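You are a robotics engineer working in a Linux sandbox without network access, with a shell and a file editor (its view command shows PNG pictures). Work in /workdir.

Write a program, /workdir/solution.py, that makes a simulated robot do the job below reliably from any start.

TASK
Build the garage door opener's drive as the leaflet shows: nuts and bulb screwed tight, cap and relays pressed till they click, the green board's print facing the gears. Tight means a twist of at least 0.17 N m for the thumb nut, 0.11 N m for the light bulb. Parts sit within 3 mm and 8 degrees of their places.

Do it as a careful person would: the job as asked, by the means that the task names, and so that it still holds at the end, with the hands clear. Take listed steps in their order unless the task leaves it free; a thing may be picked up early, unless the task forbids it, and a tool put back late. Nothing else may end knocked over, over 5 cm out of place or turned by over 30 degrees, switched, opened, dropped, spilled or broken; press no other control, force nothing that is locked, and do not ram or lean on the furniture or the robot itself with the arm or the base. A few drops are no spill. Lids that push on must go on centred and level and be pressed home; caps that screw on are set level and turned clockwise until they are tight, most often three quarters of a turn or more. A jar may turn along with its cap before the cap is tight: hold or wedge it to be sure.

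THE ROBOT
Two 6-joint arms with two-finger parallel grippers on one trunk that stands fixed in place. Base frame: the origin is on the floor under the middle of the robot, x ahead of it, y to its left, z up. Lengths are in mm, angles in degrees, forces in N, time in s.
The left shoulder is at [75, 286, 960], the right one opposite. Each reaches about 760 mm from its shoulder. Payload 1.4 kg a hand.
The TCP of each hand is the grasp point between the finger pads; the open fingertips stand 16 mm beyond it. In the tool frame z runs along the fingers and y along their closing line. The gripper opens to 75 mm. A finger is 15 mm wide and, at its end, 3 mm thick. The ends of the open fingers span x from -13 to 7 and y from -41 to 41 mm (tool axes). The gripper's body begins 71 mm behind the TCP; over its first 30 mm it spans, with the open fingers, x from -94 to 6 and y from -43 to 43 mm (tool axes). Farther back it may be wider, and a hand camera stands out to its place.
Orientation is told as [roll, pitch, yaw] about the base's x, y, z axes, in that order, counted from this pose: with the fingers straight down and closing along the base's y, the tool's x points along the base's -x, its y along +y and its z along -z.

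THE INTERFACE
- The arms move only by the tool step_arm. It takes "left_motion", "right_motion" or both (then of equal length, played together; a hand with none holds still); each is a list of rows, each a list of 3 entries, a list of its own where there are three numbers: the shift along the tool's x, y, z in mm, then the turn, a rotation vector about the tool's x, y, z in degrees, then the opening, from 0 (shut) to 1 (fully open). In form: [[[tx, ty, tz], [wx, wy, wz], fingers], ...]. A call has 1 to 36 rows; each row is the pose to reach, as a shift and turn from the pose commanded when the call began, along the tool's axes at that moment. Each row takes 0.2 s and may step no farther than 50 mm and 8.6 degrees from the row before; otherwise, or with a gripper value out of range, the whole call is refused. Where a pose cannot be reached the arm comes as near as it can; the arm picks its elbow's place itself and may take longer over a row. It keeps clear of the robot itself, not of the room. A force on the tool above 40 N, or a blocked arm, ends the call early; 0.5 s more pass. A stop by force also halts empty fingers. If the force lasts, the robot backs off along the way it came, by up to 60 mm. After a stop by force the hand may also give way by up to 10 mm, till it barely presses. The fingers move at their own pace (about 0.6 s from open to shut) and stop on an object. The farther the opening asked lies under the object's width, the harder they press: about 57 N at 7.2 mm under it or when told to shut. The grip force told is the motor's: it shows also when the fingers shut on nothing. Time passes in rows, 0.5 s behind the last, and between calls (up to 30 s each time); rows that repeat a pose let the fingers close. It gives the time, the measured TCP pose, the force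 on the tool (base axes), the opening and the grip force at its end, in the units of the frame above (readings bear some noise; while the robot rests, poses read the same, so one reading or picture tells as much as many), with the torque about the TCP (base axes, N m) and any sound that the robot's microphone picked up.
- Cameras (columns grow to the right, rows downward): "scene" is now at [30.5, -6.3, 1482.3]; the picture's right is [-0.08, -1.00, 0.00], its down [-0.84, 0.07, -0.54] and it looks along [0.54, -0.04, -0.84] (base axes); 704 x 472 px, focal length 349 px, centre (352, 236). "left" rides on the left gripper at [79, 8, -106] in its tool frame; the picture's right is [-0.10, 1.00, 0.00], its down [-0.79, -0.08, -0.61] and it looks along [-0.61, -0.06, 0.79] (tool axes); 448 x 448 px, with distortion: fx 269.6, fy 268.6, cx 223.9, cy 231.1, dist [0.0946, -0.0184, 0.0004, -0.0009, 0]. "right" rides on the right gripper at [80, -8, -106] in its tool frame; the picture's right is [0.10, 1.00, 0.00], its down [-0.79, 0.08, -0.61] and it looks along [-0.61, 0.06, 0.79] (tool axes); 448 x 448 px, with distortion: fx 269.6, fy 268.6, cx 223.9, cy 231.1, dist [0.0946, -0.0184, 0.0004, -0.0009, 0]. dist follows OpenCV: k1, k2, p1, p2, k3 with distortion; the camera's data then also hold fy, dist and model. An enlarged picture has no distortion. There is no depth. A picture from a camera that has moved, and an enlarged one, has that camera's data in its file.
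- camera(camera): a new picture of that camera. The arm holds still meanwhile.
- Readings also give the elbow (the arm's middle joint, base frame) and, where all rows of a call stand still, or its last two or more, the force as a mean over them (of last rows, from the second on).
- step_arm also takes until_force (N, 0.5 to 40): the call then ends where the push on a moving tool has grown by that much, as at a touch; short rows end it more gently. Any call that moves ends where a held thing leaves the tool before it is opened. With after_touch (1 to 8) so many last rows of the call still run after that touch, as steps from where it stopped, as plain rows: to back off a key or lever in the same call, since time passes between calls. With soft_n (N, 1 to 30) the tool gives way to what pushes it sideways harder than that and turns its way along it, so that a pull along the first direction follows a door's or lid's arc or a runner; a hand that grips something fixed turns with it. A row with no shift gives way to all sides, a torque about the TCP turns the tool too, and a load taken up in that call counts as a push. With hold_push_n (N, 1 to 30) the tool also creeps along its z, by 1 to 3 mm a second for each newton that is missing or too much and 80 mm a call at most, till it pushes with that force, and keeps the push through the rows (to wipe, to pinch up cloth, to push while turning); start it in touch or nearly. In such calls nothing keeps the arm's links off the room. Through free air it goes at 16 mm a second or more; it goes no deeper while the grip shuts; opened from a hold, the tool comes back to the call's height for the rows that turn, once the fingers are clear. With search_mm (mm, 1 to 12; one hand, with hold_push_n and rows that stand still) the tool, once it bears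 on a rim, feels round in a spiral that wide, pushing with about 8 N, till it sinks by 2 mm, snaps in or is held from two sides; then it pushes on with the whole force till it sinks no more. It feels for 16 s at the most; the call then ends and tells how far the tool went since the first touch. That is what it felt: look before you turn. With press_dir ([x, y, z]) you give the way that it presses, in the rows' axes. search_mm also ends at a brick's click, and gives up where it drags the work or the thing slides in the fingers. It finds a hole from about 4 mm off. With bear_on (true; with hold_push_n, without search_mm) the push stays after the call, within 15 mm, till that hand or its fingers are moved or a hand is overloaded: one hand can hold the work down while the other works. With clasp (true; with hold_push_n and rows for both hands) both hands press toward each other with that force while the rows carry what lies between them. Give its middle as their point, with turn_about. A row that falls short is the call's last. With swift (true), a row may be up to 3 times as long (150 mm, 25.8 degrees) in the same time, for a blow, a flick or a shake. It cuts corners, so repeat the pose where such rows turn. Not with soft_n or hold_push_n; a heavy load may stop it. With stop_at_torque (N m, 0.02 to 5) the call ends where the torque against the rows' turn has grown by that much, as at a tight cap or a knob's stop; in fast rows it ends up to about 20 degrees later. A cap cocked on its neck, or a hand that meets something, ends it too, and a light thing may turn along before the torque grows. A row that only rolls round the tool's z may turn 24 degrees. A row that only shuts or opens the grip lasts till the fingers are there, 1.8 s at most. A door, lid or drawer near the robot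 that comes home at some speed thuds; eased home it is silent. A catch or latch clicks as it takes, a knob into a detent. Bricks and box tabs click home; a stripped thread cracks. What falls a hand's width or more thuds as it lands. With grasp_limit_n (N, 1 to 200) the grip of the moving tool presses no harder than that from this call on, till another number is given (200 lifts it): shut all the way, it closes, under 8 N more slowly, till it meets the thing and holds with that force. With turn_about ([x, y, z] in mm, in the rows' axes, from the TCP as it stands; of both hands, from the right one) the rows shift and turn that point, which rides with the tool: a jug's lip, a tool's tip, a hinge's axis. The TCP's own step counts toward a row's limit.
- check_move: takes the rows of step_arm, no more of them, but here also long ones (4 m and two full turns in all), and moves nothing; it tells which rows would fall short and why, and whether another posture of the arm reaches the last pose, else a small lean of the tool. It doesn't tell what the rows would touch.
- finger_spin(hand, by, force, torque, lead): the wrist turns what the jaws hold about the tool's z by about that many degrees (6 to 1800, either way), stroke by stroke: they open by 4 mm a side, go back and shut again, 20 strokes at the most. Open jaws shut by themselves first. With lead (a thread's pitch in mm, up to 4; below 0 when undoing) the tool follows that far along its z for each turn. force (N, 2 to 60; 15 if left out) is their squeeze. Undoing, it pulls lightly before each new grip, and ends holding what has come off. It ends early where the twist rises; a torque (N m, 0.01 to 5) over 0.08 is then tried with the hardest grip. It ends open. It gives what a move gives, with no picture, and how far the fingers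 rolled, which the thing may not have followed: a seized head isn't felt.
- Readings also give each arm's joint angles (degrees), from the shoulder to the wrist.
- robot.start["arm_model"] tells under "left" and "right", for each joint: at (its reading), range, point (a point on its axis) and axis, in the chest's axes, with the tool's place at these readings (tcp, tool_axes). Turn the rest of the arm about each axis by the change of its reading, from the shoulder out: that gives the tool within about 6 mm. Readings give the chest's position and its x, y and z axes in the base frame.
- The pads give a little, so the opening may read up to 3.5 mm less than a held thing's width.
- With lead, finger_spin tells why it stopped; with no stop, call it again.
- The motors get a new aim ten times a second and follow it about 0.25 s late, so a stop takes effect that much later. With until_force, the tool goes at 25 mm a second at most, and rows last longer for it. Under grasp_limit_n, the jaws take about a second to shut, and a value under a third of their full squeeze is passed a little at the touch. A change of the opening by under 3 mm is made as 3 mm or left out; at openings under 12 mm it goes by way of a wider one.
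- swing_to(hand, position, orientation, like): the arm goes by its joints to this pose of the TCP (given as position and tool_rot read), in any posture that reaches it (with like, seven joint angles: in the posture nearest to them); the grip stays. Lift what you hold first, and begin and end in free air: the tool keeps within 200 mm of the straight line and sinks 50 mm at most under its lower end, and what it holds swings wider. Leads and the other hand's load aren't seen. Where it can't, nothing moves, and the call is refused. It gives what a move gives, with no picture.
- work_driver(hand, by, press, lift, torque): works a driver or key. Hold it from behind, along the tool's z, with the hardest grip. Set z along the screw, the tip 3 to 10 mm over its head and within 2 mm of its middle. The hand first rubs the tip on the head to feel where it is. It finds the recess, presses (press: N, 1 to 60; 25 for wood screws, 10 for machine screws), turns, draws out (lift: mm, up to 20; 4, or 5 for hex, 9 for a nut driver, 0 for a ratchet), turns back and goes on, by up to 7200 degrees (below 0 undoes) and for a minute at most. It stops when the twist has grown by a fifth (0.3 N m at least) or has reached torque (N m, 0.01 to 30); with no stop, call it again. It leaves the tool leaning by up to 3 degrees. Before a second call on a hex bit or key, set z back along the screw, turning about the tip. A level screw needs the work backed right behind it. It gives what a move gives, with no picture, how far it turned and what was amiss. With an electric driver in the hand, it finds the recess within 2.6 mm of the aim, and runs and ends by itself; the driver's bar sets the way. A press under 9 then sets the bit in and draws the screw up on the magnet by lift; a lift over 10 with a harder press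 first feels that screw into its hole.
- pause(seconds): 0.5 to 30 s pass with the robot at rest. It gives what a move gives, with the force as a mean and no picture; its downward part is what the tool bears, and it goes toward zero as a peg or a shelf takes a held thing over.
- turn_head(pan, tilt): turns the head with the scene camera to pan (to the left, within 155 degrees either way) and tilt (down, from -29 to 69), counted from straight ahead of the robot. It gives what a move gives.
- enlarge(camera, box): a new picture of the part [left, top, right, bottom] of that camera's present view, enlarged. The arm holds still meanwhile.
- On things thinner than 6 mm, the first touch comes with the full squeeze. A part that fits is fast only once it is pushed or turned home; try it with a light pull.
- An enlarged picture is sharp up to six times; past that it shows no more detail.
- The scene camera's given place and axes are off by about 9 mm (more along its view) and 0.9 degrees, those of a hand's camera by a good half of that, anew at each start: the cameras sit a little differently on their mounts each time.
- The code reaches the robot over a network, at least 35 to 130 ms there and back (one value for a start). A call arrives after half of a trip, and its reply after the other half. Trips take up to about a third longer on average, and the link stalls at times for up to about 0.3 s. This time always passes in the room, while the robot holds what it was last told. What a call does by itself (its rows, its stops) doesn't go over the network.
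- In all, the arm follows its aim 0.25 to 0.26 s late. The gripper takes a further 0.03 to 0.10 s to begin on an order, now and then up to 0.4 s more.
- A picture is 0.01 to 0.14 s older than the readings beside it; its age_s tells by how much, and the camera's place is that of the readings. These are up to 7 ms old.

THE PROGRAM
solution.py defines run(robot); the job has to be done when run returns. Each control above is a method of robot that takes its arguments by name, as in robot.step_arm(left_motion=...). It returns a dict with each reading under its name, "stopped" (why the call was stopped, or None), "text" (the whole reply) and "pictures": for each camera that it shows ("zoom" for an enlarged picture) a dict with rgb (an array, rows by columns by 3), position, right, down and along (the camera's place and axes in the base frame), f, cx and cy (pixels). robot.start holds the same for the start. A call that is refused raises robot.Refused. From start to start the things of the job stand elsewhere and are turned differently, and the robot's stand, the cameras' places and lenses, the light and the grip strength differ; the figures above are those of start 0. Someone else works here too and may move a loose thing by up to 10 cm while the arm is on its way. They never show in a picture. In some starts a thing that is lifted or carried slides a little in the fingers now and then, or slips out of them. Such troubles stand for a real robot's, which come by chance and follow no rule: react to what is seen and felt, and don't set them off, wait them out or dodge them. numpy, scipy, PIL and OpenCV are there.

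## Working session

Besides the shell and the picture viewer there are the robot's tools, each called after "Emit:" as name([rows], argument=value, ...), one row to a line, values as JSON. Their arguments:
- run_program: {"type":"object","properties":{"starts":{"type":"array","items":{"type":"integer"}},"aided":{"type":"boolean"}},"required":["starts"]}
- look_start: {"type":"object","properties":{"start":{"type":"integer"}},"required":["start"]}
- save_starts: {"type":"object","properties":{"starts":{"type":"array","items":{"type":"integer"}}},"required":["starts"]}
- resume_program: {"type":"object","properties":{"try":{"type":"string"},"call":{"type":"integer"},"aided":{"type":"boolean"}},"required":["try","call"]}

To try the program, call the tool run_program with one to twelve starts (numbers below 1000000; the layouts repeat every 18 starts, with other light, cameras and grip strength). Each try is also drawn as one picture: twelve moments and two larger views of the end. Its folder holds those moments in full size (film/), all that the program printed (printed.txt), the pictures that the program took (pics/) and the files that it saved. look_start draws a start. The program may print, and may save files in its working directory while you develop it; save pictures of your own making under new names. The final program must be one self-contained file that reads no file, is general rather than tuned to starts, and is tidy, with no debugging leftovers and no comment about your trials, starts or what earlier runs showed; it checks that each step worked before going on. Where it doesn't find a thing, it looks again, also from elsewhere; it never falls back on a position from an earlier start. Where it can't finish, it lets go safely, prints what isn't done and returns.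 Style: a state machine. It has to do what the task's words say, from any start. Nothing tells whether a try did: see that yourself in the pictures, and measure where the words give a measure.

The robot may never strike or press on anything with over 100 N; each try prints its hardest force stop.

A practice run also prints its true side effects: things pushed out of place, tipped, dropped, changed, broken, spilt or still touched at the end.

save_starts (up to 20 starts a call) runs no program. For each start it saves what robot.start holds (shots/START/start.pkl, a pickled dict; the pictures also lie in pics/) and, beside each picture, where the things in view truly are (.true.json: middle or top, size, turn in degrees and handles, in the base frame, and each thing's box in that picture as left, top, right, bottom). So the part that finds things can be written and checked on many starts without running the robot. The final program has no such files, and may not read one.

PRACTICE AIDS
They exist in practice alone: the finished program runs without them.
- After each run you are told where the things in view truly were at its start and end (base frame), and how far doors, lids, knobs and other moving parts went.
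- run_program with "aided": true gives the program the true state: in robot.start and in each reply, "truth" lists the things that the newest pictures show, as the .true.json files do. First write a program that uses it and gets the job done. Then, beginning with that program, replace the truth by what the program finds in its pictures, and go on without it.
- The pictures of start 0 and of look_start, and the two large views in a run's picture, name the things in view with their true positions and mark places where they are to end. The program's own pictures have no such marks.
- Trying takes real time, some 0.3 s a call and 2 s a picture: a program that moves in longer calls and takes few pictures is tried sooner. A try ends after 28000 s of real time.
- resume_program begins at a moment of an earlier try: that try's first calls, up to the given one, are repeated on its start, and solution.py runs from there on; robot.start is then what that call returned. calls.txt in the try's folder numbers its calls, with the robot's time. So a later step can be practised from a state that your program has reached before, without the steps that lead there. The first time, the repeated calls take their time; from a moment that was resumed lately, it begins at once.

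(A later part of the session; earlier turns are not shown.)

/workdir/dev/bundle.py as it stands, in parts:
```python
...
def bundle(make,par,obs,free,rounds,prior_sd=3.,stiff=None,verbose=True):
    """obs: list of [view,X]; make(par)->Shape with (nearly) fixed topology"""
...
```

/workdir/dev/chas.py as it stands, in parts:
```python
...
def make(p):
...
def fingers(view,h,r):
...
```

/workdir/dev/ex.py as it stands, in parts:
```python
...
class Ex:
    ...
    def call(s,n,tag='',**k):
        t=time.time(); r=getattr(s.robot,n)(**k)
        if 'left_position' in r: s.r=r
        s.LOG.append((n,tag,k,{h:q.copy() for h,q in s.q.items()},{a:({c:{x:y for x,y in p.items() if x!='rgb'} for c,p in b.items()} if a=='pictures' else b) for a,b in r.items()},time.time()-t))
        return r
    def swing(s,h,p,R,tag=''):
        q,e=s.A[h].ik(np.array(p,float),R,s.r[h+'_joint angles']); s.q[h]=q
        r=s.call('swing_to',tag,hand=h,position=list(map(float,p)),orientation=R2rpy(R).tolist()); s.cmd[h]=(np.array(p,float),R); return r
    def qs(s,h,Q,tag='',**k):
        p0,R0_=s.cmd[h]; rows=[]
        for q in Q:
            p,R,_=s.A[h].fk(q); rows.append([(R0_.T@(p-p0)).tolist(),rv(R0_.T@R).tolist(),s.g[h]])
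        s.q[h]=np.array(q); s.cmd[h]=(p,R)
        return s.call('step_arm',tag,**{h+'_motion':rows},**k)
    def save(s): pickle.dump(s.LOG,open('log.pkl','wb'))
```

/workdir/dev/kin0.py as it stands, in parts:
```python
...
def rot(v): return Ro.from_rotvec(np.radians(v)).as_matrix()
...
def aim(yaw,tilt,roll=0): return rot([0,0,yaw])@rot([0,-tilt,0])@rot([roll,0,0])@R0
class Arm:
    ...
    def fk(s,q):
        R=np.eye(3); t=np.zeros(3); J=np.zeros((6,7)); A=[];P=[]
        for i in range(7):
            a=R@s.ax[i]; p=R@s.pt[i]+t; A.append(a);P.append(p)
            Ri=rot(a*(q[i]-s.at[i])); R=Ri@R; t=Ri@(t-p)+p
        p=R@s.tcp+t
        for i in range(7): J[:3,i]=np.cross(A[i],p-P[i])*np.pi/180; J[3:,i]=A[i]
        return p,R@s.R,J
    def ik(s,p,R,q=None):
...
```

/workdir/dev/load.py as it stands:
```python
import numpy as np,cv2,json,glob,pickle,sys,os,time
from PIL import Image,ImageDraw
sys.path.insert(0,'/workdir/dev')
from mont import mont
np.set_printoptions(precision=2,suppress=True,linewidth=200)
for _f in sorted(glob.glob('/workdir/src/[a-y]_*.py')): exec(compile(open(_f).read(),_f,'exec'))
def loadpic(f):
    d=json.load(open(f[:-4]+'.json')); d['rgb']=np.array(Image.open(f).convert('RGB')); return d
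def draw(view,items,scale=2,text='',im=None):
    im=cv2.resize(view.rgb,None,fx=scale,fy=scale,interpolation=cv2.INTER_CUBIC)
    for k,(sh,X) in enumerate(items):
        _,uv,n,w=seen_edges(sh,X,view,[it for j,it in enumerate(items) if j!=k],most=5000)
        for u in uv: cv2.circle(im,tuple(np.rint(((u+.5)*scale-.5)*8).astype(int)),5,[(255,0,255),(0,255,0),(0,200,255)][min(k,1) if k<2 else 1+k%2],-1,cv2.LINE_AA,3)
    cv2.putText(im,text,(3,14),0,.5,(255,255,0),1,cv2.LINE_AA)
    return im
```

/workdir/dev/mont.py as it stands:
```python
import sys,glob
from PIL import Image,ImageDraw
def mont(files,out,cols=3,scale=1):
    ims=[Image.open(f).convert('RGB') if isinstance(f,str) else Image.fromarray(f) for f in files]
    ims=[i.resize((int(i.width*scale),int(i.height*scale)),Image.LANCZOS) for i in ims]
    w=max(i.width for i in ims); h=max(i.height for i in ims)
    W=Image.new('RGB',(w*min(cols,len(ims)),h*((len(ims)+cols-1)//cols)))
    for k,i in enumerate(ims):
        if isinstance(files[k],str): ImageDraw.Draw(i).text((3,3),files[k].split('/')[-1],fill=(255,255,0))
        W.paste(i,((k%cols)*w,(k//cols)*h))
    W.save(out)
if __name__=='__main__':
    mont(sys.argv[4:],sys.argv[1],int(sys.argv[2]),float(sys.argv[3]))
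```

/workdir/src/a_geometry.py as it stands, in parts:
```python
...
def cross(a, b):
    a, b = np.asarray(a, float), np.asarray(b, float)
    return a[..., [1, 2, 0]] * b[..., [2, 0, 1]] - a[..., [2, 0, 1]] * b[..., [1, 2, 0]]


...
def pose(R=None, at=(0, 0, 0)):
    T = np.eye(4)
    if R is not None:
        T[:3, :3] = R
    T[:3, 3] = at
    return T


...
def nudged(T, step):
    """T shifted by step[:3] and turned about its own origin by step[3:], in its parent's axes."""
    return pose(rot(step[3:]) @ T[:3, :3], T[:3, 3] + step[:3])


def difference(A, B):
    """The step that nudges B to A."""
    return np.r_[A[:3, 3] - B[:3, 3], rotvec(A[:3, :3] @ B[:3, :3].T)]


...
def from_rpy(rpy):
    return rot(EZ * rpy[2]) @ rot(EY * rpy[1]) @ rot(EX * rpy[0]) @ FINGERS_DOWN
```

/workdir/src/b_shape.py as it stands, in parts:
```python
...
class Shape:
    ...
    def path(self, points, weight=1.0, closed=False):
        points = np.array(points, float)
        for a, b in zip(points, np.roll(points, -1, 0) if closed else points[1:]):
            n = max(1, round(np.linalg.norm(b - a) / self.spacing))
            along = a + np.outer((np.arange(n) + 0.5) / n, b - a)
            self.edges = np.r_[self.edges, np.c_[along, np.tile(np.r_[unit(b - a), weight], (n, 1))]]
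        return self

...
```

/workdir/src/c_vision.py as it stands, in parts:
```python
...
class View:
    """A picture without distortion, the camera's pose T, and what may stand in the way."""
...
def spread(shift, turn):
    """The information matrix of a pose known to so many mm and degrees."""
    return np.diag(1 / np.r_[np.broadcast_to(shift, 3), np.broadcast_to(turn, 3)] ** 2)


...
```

View /tmp/a.png

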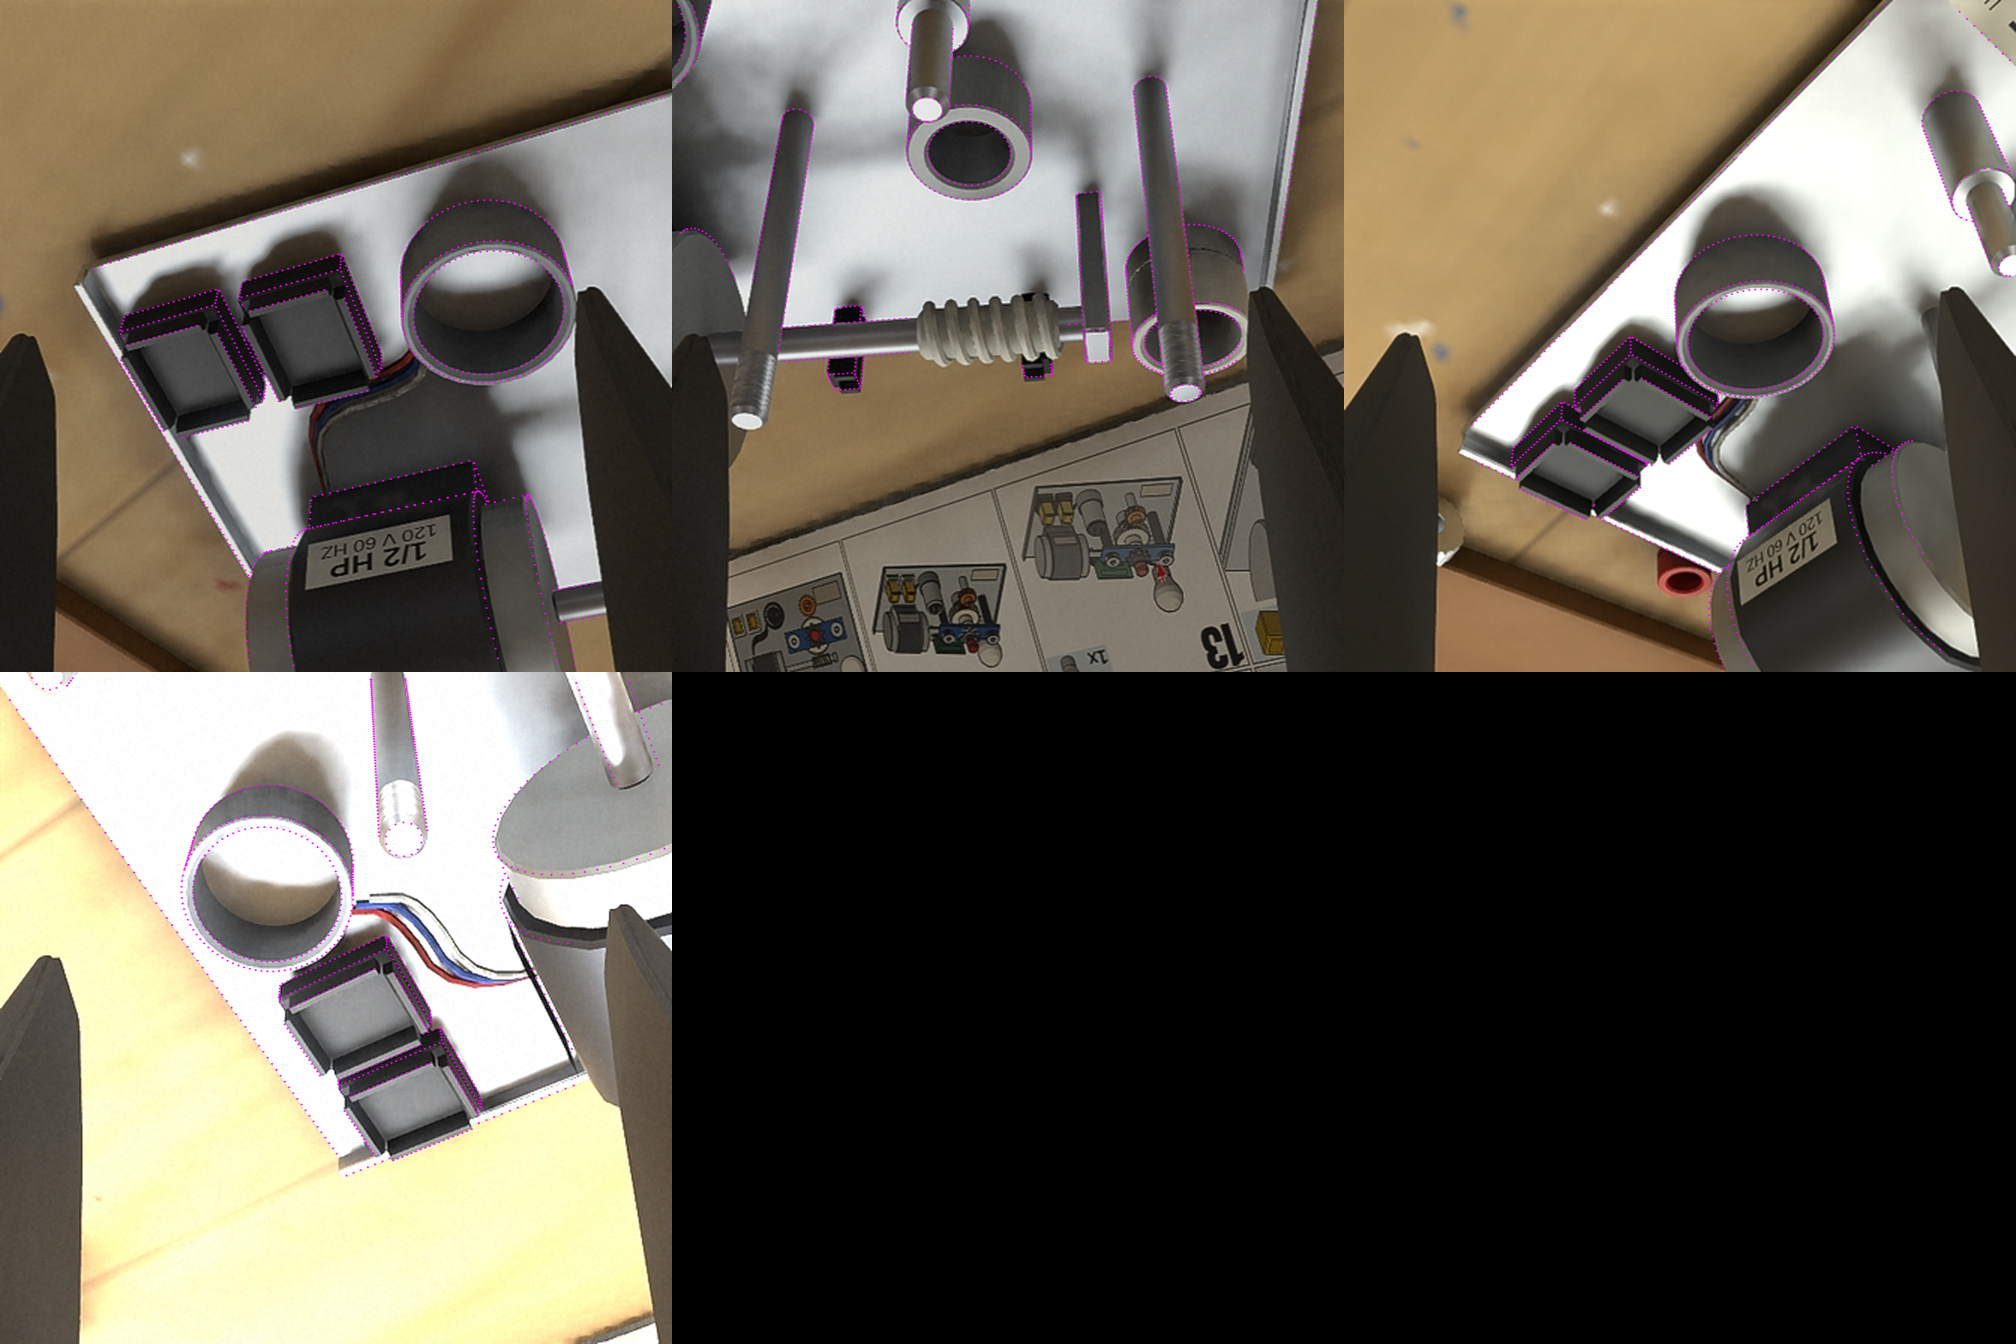

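```bash
cd /workdir; cat > /tmp/t.py <<'EOF'
sys_=__import__('sys'); sys_.path.insert(0,'/workdir/dev')
from chas import *
import kin0
from scipy.optimize import least_squares
par,Xs,M=pickle.load(open('/tmp/ch1.pkl','rb')); sh=make(par)
for s in (0,2,4,9):
  st=pickle.load(open(f'/workdir/shots/{s}/start.pkl','rb'))
  for h in('left','right'):
    A=kin0.Arm(st,h); D=[]
    for X,m in zip(Xs,M):
        if m[0]!=s or m[1]!=h: continue
        v=View(loadpic(m[2])); fingers(v,h,m[4]); f=fit(sh,X,[v],X,spread(10,3),(4,3))
        if v.f>400 or f.score<.62: continue
        r=m[4]; T=pose(from_rpy(r[h+'_tool_rot']),r[h+'_position']); C=inv(T)@v.T
        D.append((np.array(r[h+'_joint angles']),T,inv(f.X)@v.T@inv(C),m[3],np.sqrt(np.diag(np.linalg.inv(f.information)))))
    if len(D)<5: continue
    def res(x,mode):
        out=[]
        for q,T,Tm,X0,_ in D:
            if mode:
                p0,R0,_=A.fk(q); p,R,_=A.fk(q+np.insert(x[10:16],2,0)); T=pose(R,p)@inv(pose(R0,p0))@T
            out.append(difference(nudged(X0,np.r_[x[:3],0,0,x[3]])@Tm,T@nudged(np.eye(4),x[4:10])))
        return np.array(out)
    print(s,h,len(D),'meas sd',np.mean([d[4] for d in D],0))
    for mode in(0,1):
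        r=least_squares(lambda x:np.r_[(res(x,mode)*[1,1,1,3,3,3]).ravel(),x[:4]/[.5,.5,.5,.4]*.7,x[4:7]/5*.7,x[7:10]/(1 if mode else 9),x[10:]/3],np.zeros(16))
        print('  mode',mode,r.x,'\n     rms',np.sqrt((res(r.x,mode)**2).mean(0)))
EOF
time python3 /tmp/t.py
```

```text
0 left 6 meas sd [0.23 0.19 0.3  0.18 0.19 0.09]
  mode 0 [ 0.95  0.62 -0.04 -0.28  1.5   3.2   3.87  1.62 -2.16 -1.08  0.    0.    0.    0.    0.    0.  ] 
     rms [1.32 1.09 1.22 0.87 0.99 0.13]
  mode 1 [ 0.92 -0.53  0.22 -0.47  2.14  4.63 12.48  0.83 -0.95 -0.12 -0.1  -2.58  2.69 -1.8  -0.77  0.71] 
     rms [0.98 1.36 1.2  0.17 0.13 0.13]
0 right 5 meas sd [0.25 0.21 0.33 0.18 0.22 0.1 ]
  mode 0 [ 0.48 -0.23  0.03 -0.72 -0.61  3.3  -0.45  1.91 -0.32 -4.66  0.    0.    0.    0.    0.    0.  ] 
     rms [0.89 0.61 0.82 0.96 1.07 0.13]
  mode 1 [ 0.07  0.06 -0.   -0.09 -1.    4.91 -0.57  0.5  -0.33 -0.52  0.8   0.63 -1.16  0.96  1.94 -3.96] 
     rms [0.7  0.5  0.72 0.22 0.3  0.15]
2 left 5 meas sd [0.22 0.24 0.28 0.14 0.19 0.1 ]
  mode 0 [-0.2  -2.19  0.13 -0.33  4.91  3.49  0.98 -1.    1.76  1.34  0.    0.    0.    0.    0.    0.  ] 
     rms [1.22 1.95 1.09 0.8  1.14 0.25]
  mode 1 [ 0.02  0.01 -0.07 -0.13  1.79  0.85 -9.22  0.12  0.39  0.08  0.04  1.75 -0.81  0.7   1.51 -1.03] 
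     rms [1.11 1.33 0.99 0.04 0.09 0.25]
2 right 5 meas sd [0.19 0.15 0.26 0.15 0.2  0.08]
  mode 0 [-0.83  3.74  2.47 -3.68 -2.62 -2.48 14.43  0.47  2.88  3.11  0.    0.    0.    0.    0.    0.  ] 
     rms [ 9.99  7.16 11.02  1.92  2.53  0.21]
  mode 1 [  1.95   1.05   0.63  -0.49  -5.54 -12.97  19.18  -0.19  -0.93   0.13   0.16   9.89 -18.51  13.4    0.58  -0.15] 
     rms [2.67 4.13 6.97 1.21 2.37 0.19]
4 left 7 meas sd [0.2  0.19 0.29 0.18 0.2  0.09]
  mode 0 [ 0.84 -0.82  0.11  0.3  -1.84  0.35  2.37  0.25  0.41  0.74  0.    0.    0.    0.    0.    0.  ] 
     rms [0.55 0.83 0.91 0.32 0.29 0.11]
  mode 1 [ 0.03 -0.07  0.01  0.29 -2.51 -0.19 -1.31  0.48  0.12  0.08  0.08  0.13  0.68 -0.43  0.35 -0.61] 
     rms [0.51 0.64 0.84 0.18 0.11 0.11]
4 right 5 meas sd [0.22 0.27 0.31 0.16 0.21 0.09]
  mode 0 [-0.04  7.08  2.74 -1.72  4.95  1.16  2.85 -0.54  3.77  3.28  0.    0.    0.    0.    0.    0.  ] 
     rms [7.02 6.56 9.12 2.56 1.88 0.48]
  mode 1 [  0.9    0.85   0.43  -0.12  -0.31  -0.51   7.83   0.11   0.    -0.13  -1.68  10.8  -20.98  15.26  -1.52  -0.3 ] 
     rms [2.45 2.14 5.66 1.22 1.61 0.23]
9 right 5 meas sd [0.23 0.25 0.28 0.19 0.15 0.11]
  mode 0 [ 1.08 -0.15  0.09 -0.34 -3.03  4.9   8.67 -0.07 -0.49  0.75  0.    0.    0.    0.    0.    0.  ] 
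     rms [1.81 1.26 1.01 0.28 0.47 0.26]
  mode 1 [ 0.46  0.56  0.11 -0.13 -3.19  3.44  7.64  0.31 -0.1   0.02  0.02 -0.99  2.15 -1.65 -0.56  0.56] 
     rms [1.57 1.39 0.91 0.14 0.12 0.23]
real	0m8.689s
user	0m6.753s
sys	0m0.279s
```

```bash
cd /workdir
cat > solution.py <<'EOF'
import sys
sys.path.insert(0,'/workdir/dev')
from ex import *
def run(robot):
    E=Ex(robot)
    E.swing('right',(200,-480,1000),aim(0,0))
    E.call('turn_head',pan=0,tilt=55)
    r=E.call('camera',camera='scene'); T=r['truth']; pic=r['pictures']['scene']
    def px(P):
        d=np.array(P)-pic['position']; z=d@pic['along']; return np.array([d@pic['right']/z*pic['f']+pic['cx'],d@pic['down']/z*pic['f']+pic['cy']])
    P=np.array([400,0,1000.]); a=P-pic['position']; a/=np.linalg.norm(a)
    z=np.array([0,-1.,0]); z-=a*(z@a); z/=np.linalg.norm(z)
    for y in (a,np.cross(z,a),np.cross(a,z)):
        R=np.c_[np.cross(y,z),y,z]
        try: r=E.swing('left',P,R)
        except robot.Refused as e: print(e); continue
        for g in (1,0):
            E.g['left']=g; r=E.qs('left',[E.q['left']]*2)
            u,v=px(P-z*90); E.call('enlarge','finger',camera='scene',box=[int(u-105),int(v-70),int(u+105),int(v+70)])
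            u,v=px(P-z*35); E.call('enlarge','finger',camera='scene',box=[int(u-58),int(v-39),int(u+58),int(v+39)])
    E.swing('left',(200,480,1000),aim(0,0))
    ch=[t for t in T if 'chassis' in t['name']][0]; C=np.array(ch['centre']); Rc=rot([0,0,ch['yaw']])
    p=C+Rc@[26,-52,0]; p[2]=850; R=aim(30,20); h='right'
    E.swing(h,p,R); E.g[h]=0; E.qs(h,[E.q[h]]*2)
    def line(d,n,**k):
        p,R=E.cmd[h]; r=E.qs(h,[E.A[h].ik(p+np.array(d)*(i+1)/n,R,E.q[h])[0] for i in range(n)],**k)
        print(d,np.array(r[h+'_position']),E.cmd[h][0],r[h+'_contact_force'],r['stopped'])
    line([0,0,-78],8); E.call('enlarge',camera=h,box=[112,112,336,336])
    for i in range(6): line([-12,0,0],3)
    print([t for t in E.call('camera',camera='scene')['truth'] if 'chass' in t['name']])
    line([15,0,0],3); line([0,0,100],8)
    E.save()
EOF
```

```text
(no output)
```

Emit:
run_program(starts=[0], aided=true)

```text
start 0: the program ran to its end; ended at 31 s after 32 calls; force stops 0; side effects: none; picture: runs/007_start0/film.png
truly, at the start (base frame, mm): opener chassis middle [517.0, -11.0, 788.0], turned -117.0 degrees; flanged bushing middle [370.0, 202.0, 760.0], turned 38.0 degrees; flanged bushing middle [385.0, 343.0, 760.0], turned 45.0 degrees; drive shaft middle [564.0, 337.0, 804.0], turned -90.0 degrees; drive gear middle [444.0, 180.0, 766.0], turned 90.0 degrees; limit gear middle [363.0, 400.0, 751.0], turned 9.0 degrees; long spacer middle [564.0, 265.0, 787.0], turned -90.0 degrees; bearing plate middle [480.0, 305.0, 763.0], turned -90.0 degrees; chain sprocket middle [351.0, -424.0, 755.0], turned -4.0 degrees; start capacitor middle [592.0, -226.0, 786.0], turned -142.0 degrees; logic board middle [557.0, -317.0, 780.0], turned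 -95.0 degrees; thumb nut middle [391.0, -328.0, 759.0], turned 97.0 degrees; thumb nut middle [482.0, -254.0, 759.0], turned 25.0 degrees; shaft cap middle [578.0, -418.0, 759.0], turned 18.0 degrees; motor relay middle [364.0, -281.0, 762.0], turned -168.0 degrees; motor relay middle [439.0, -384.0, 762.0], turned 69.0 degrees
truly, at the end (base frame, mm): opener chassis middle [517.0, -11.0, 788.0], turned -117.0 degrees; flanged bushing middle [370.0, 202.0, 760.0], turned 38.0 degrees; flanged bushing middle [385.0, 343.0, 760.0], turned 45.0 degrees; drive shaft middle [564.0, 337.0, 804.0], turned -90.0 degrees; drive gear middle [444.0, 180.0, 766.0], turned 90.0 degrees; limit gear middle [363.0, 400.0, 751.0], turned 9.0 degrees; long spacer middle [564.0, 265.0, 787.0], turned -90.0 degrees; long spacer middle [564.0, 193.0, 787.0], turned -90.0 degrees; bearing plate middle [480.0, 305.0, 763.0], turned -90.0 degrees; logic board middle [557.0, -317.0, 780.0], turned -95.0 degrees; thumb nut middle [391.0, -328.0, 759.0], turned 97.0 degrees; thumb nut middle [482.0, -254.0, 759.0], turned 25.0 degrees; shaft cap middle [578.0, -418.0, 759.0], turned 18.0 degrees; motor relay middle [364.0, -281.0, 762.0], turned -168.0 degrees; light bulb middle [668.0, -430.0, 759.0], turned 119.0 degrees; parts board middle [480.0, 265.0, 755.0], turned -90.0 degrees
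it found no way there; nothing moved
[0, 0, -78] [460.5  -7.4 779.4] [458.86 -10.56 772.  ] [-0.9, -0.3, 1.0] None
[-12, 0, 0] [446.8 -12.7 766.5] [446.86 -10.56 772.  ] [4.3, 2.4, -1.1] None
[-12, 0, 0] [444.  -11.2 768.2] [434.86 -10.56 772.  ] [4.4, 1.4, -1.0] None
[-12, 0, 0] [441.3  -9.3 771.6] [422.86 -10.56 772.  ] [5.7, 2.3, -1.1] None
[-12, 0, 0] [438.5  -7.8 774.8] [410.86 -10.56 772.  ] [7.6, 2.1, -2.4] None
[-12, 0, 0] [435.3  -7.9 778. ] [398.86 -10.56 772.  ] [8.8, 0.8, -3.4] None
[-12, 0, 0] [392.3  -9.4 773.3] [386.86 -10.56 772.  ] [1.5, 0.8, -1.3] None
[{'name': 'opener chassis', 'centre': [517.0, -11.0, 788.0], 'size': [250.0, 170.0, 97.0], 'yaw': -117.0, 'tilt': 0, 'foot_top_z': [740.0, 837.0]}]
[15, 0, 0] [401.4 -10.5 775.9] [401.86 -10.57 772.  ] [-3.1, -1.8, 0.4] None
[0, 0, 100] [399.6 -13.  863.2] [401.85 -10.57 872.  ] [0.5, 0.8, -1.1] None
```

```bash
cd /workdir; ls; ls src dev runs; wc -l src/* dev/*.py
```

```text
dev
pics
runs
shots
solution.py
src
start0
dev:
__pycache__
bundle.py
chas.py
ex.py
kin0.py
load.py
mont.py

runs:
002_start1
003_start0
004_start0
005_start0
005_start1
005_start2
005_start3
006_start0
006_start2
006_start4
006_start9
007_start0

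src:
a_geometry.py
b_shape.py
c_vision.py
  100 src/a_geometry.py
  113 src/b_shape.py
  158 src/c_vision.py
   29 dev/bundle.py
   60 dev/chas.py
   22 dev/ex.py
   28 dev/kin0.py
   15 dev/load.py
   13 dev/mont.py
  538 total
```

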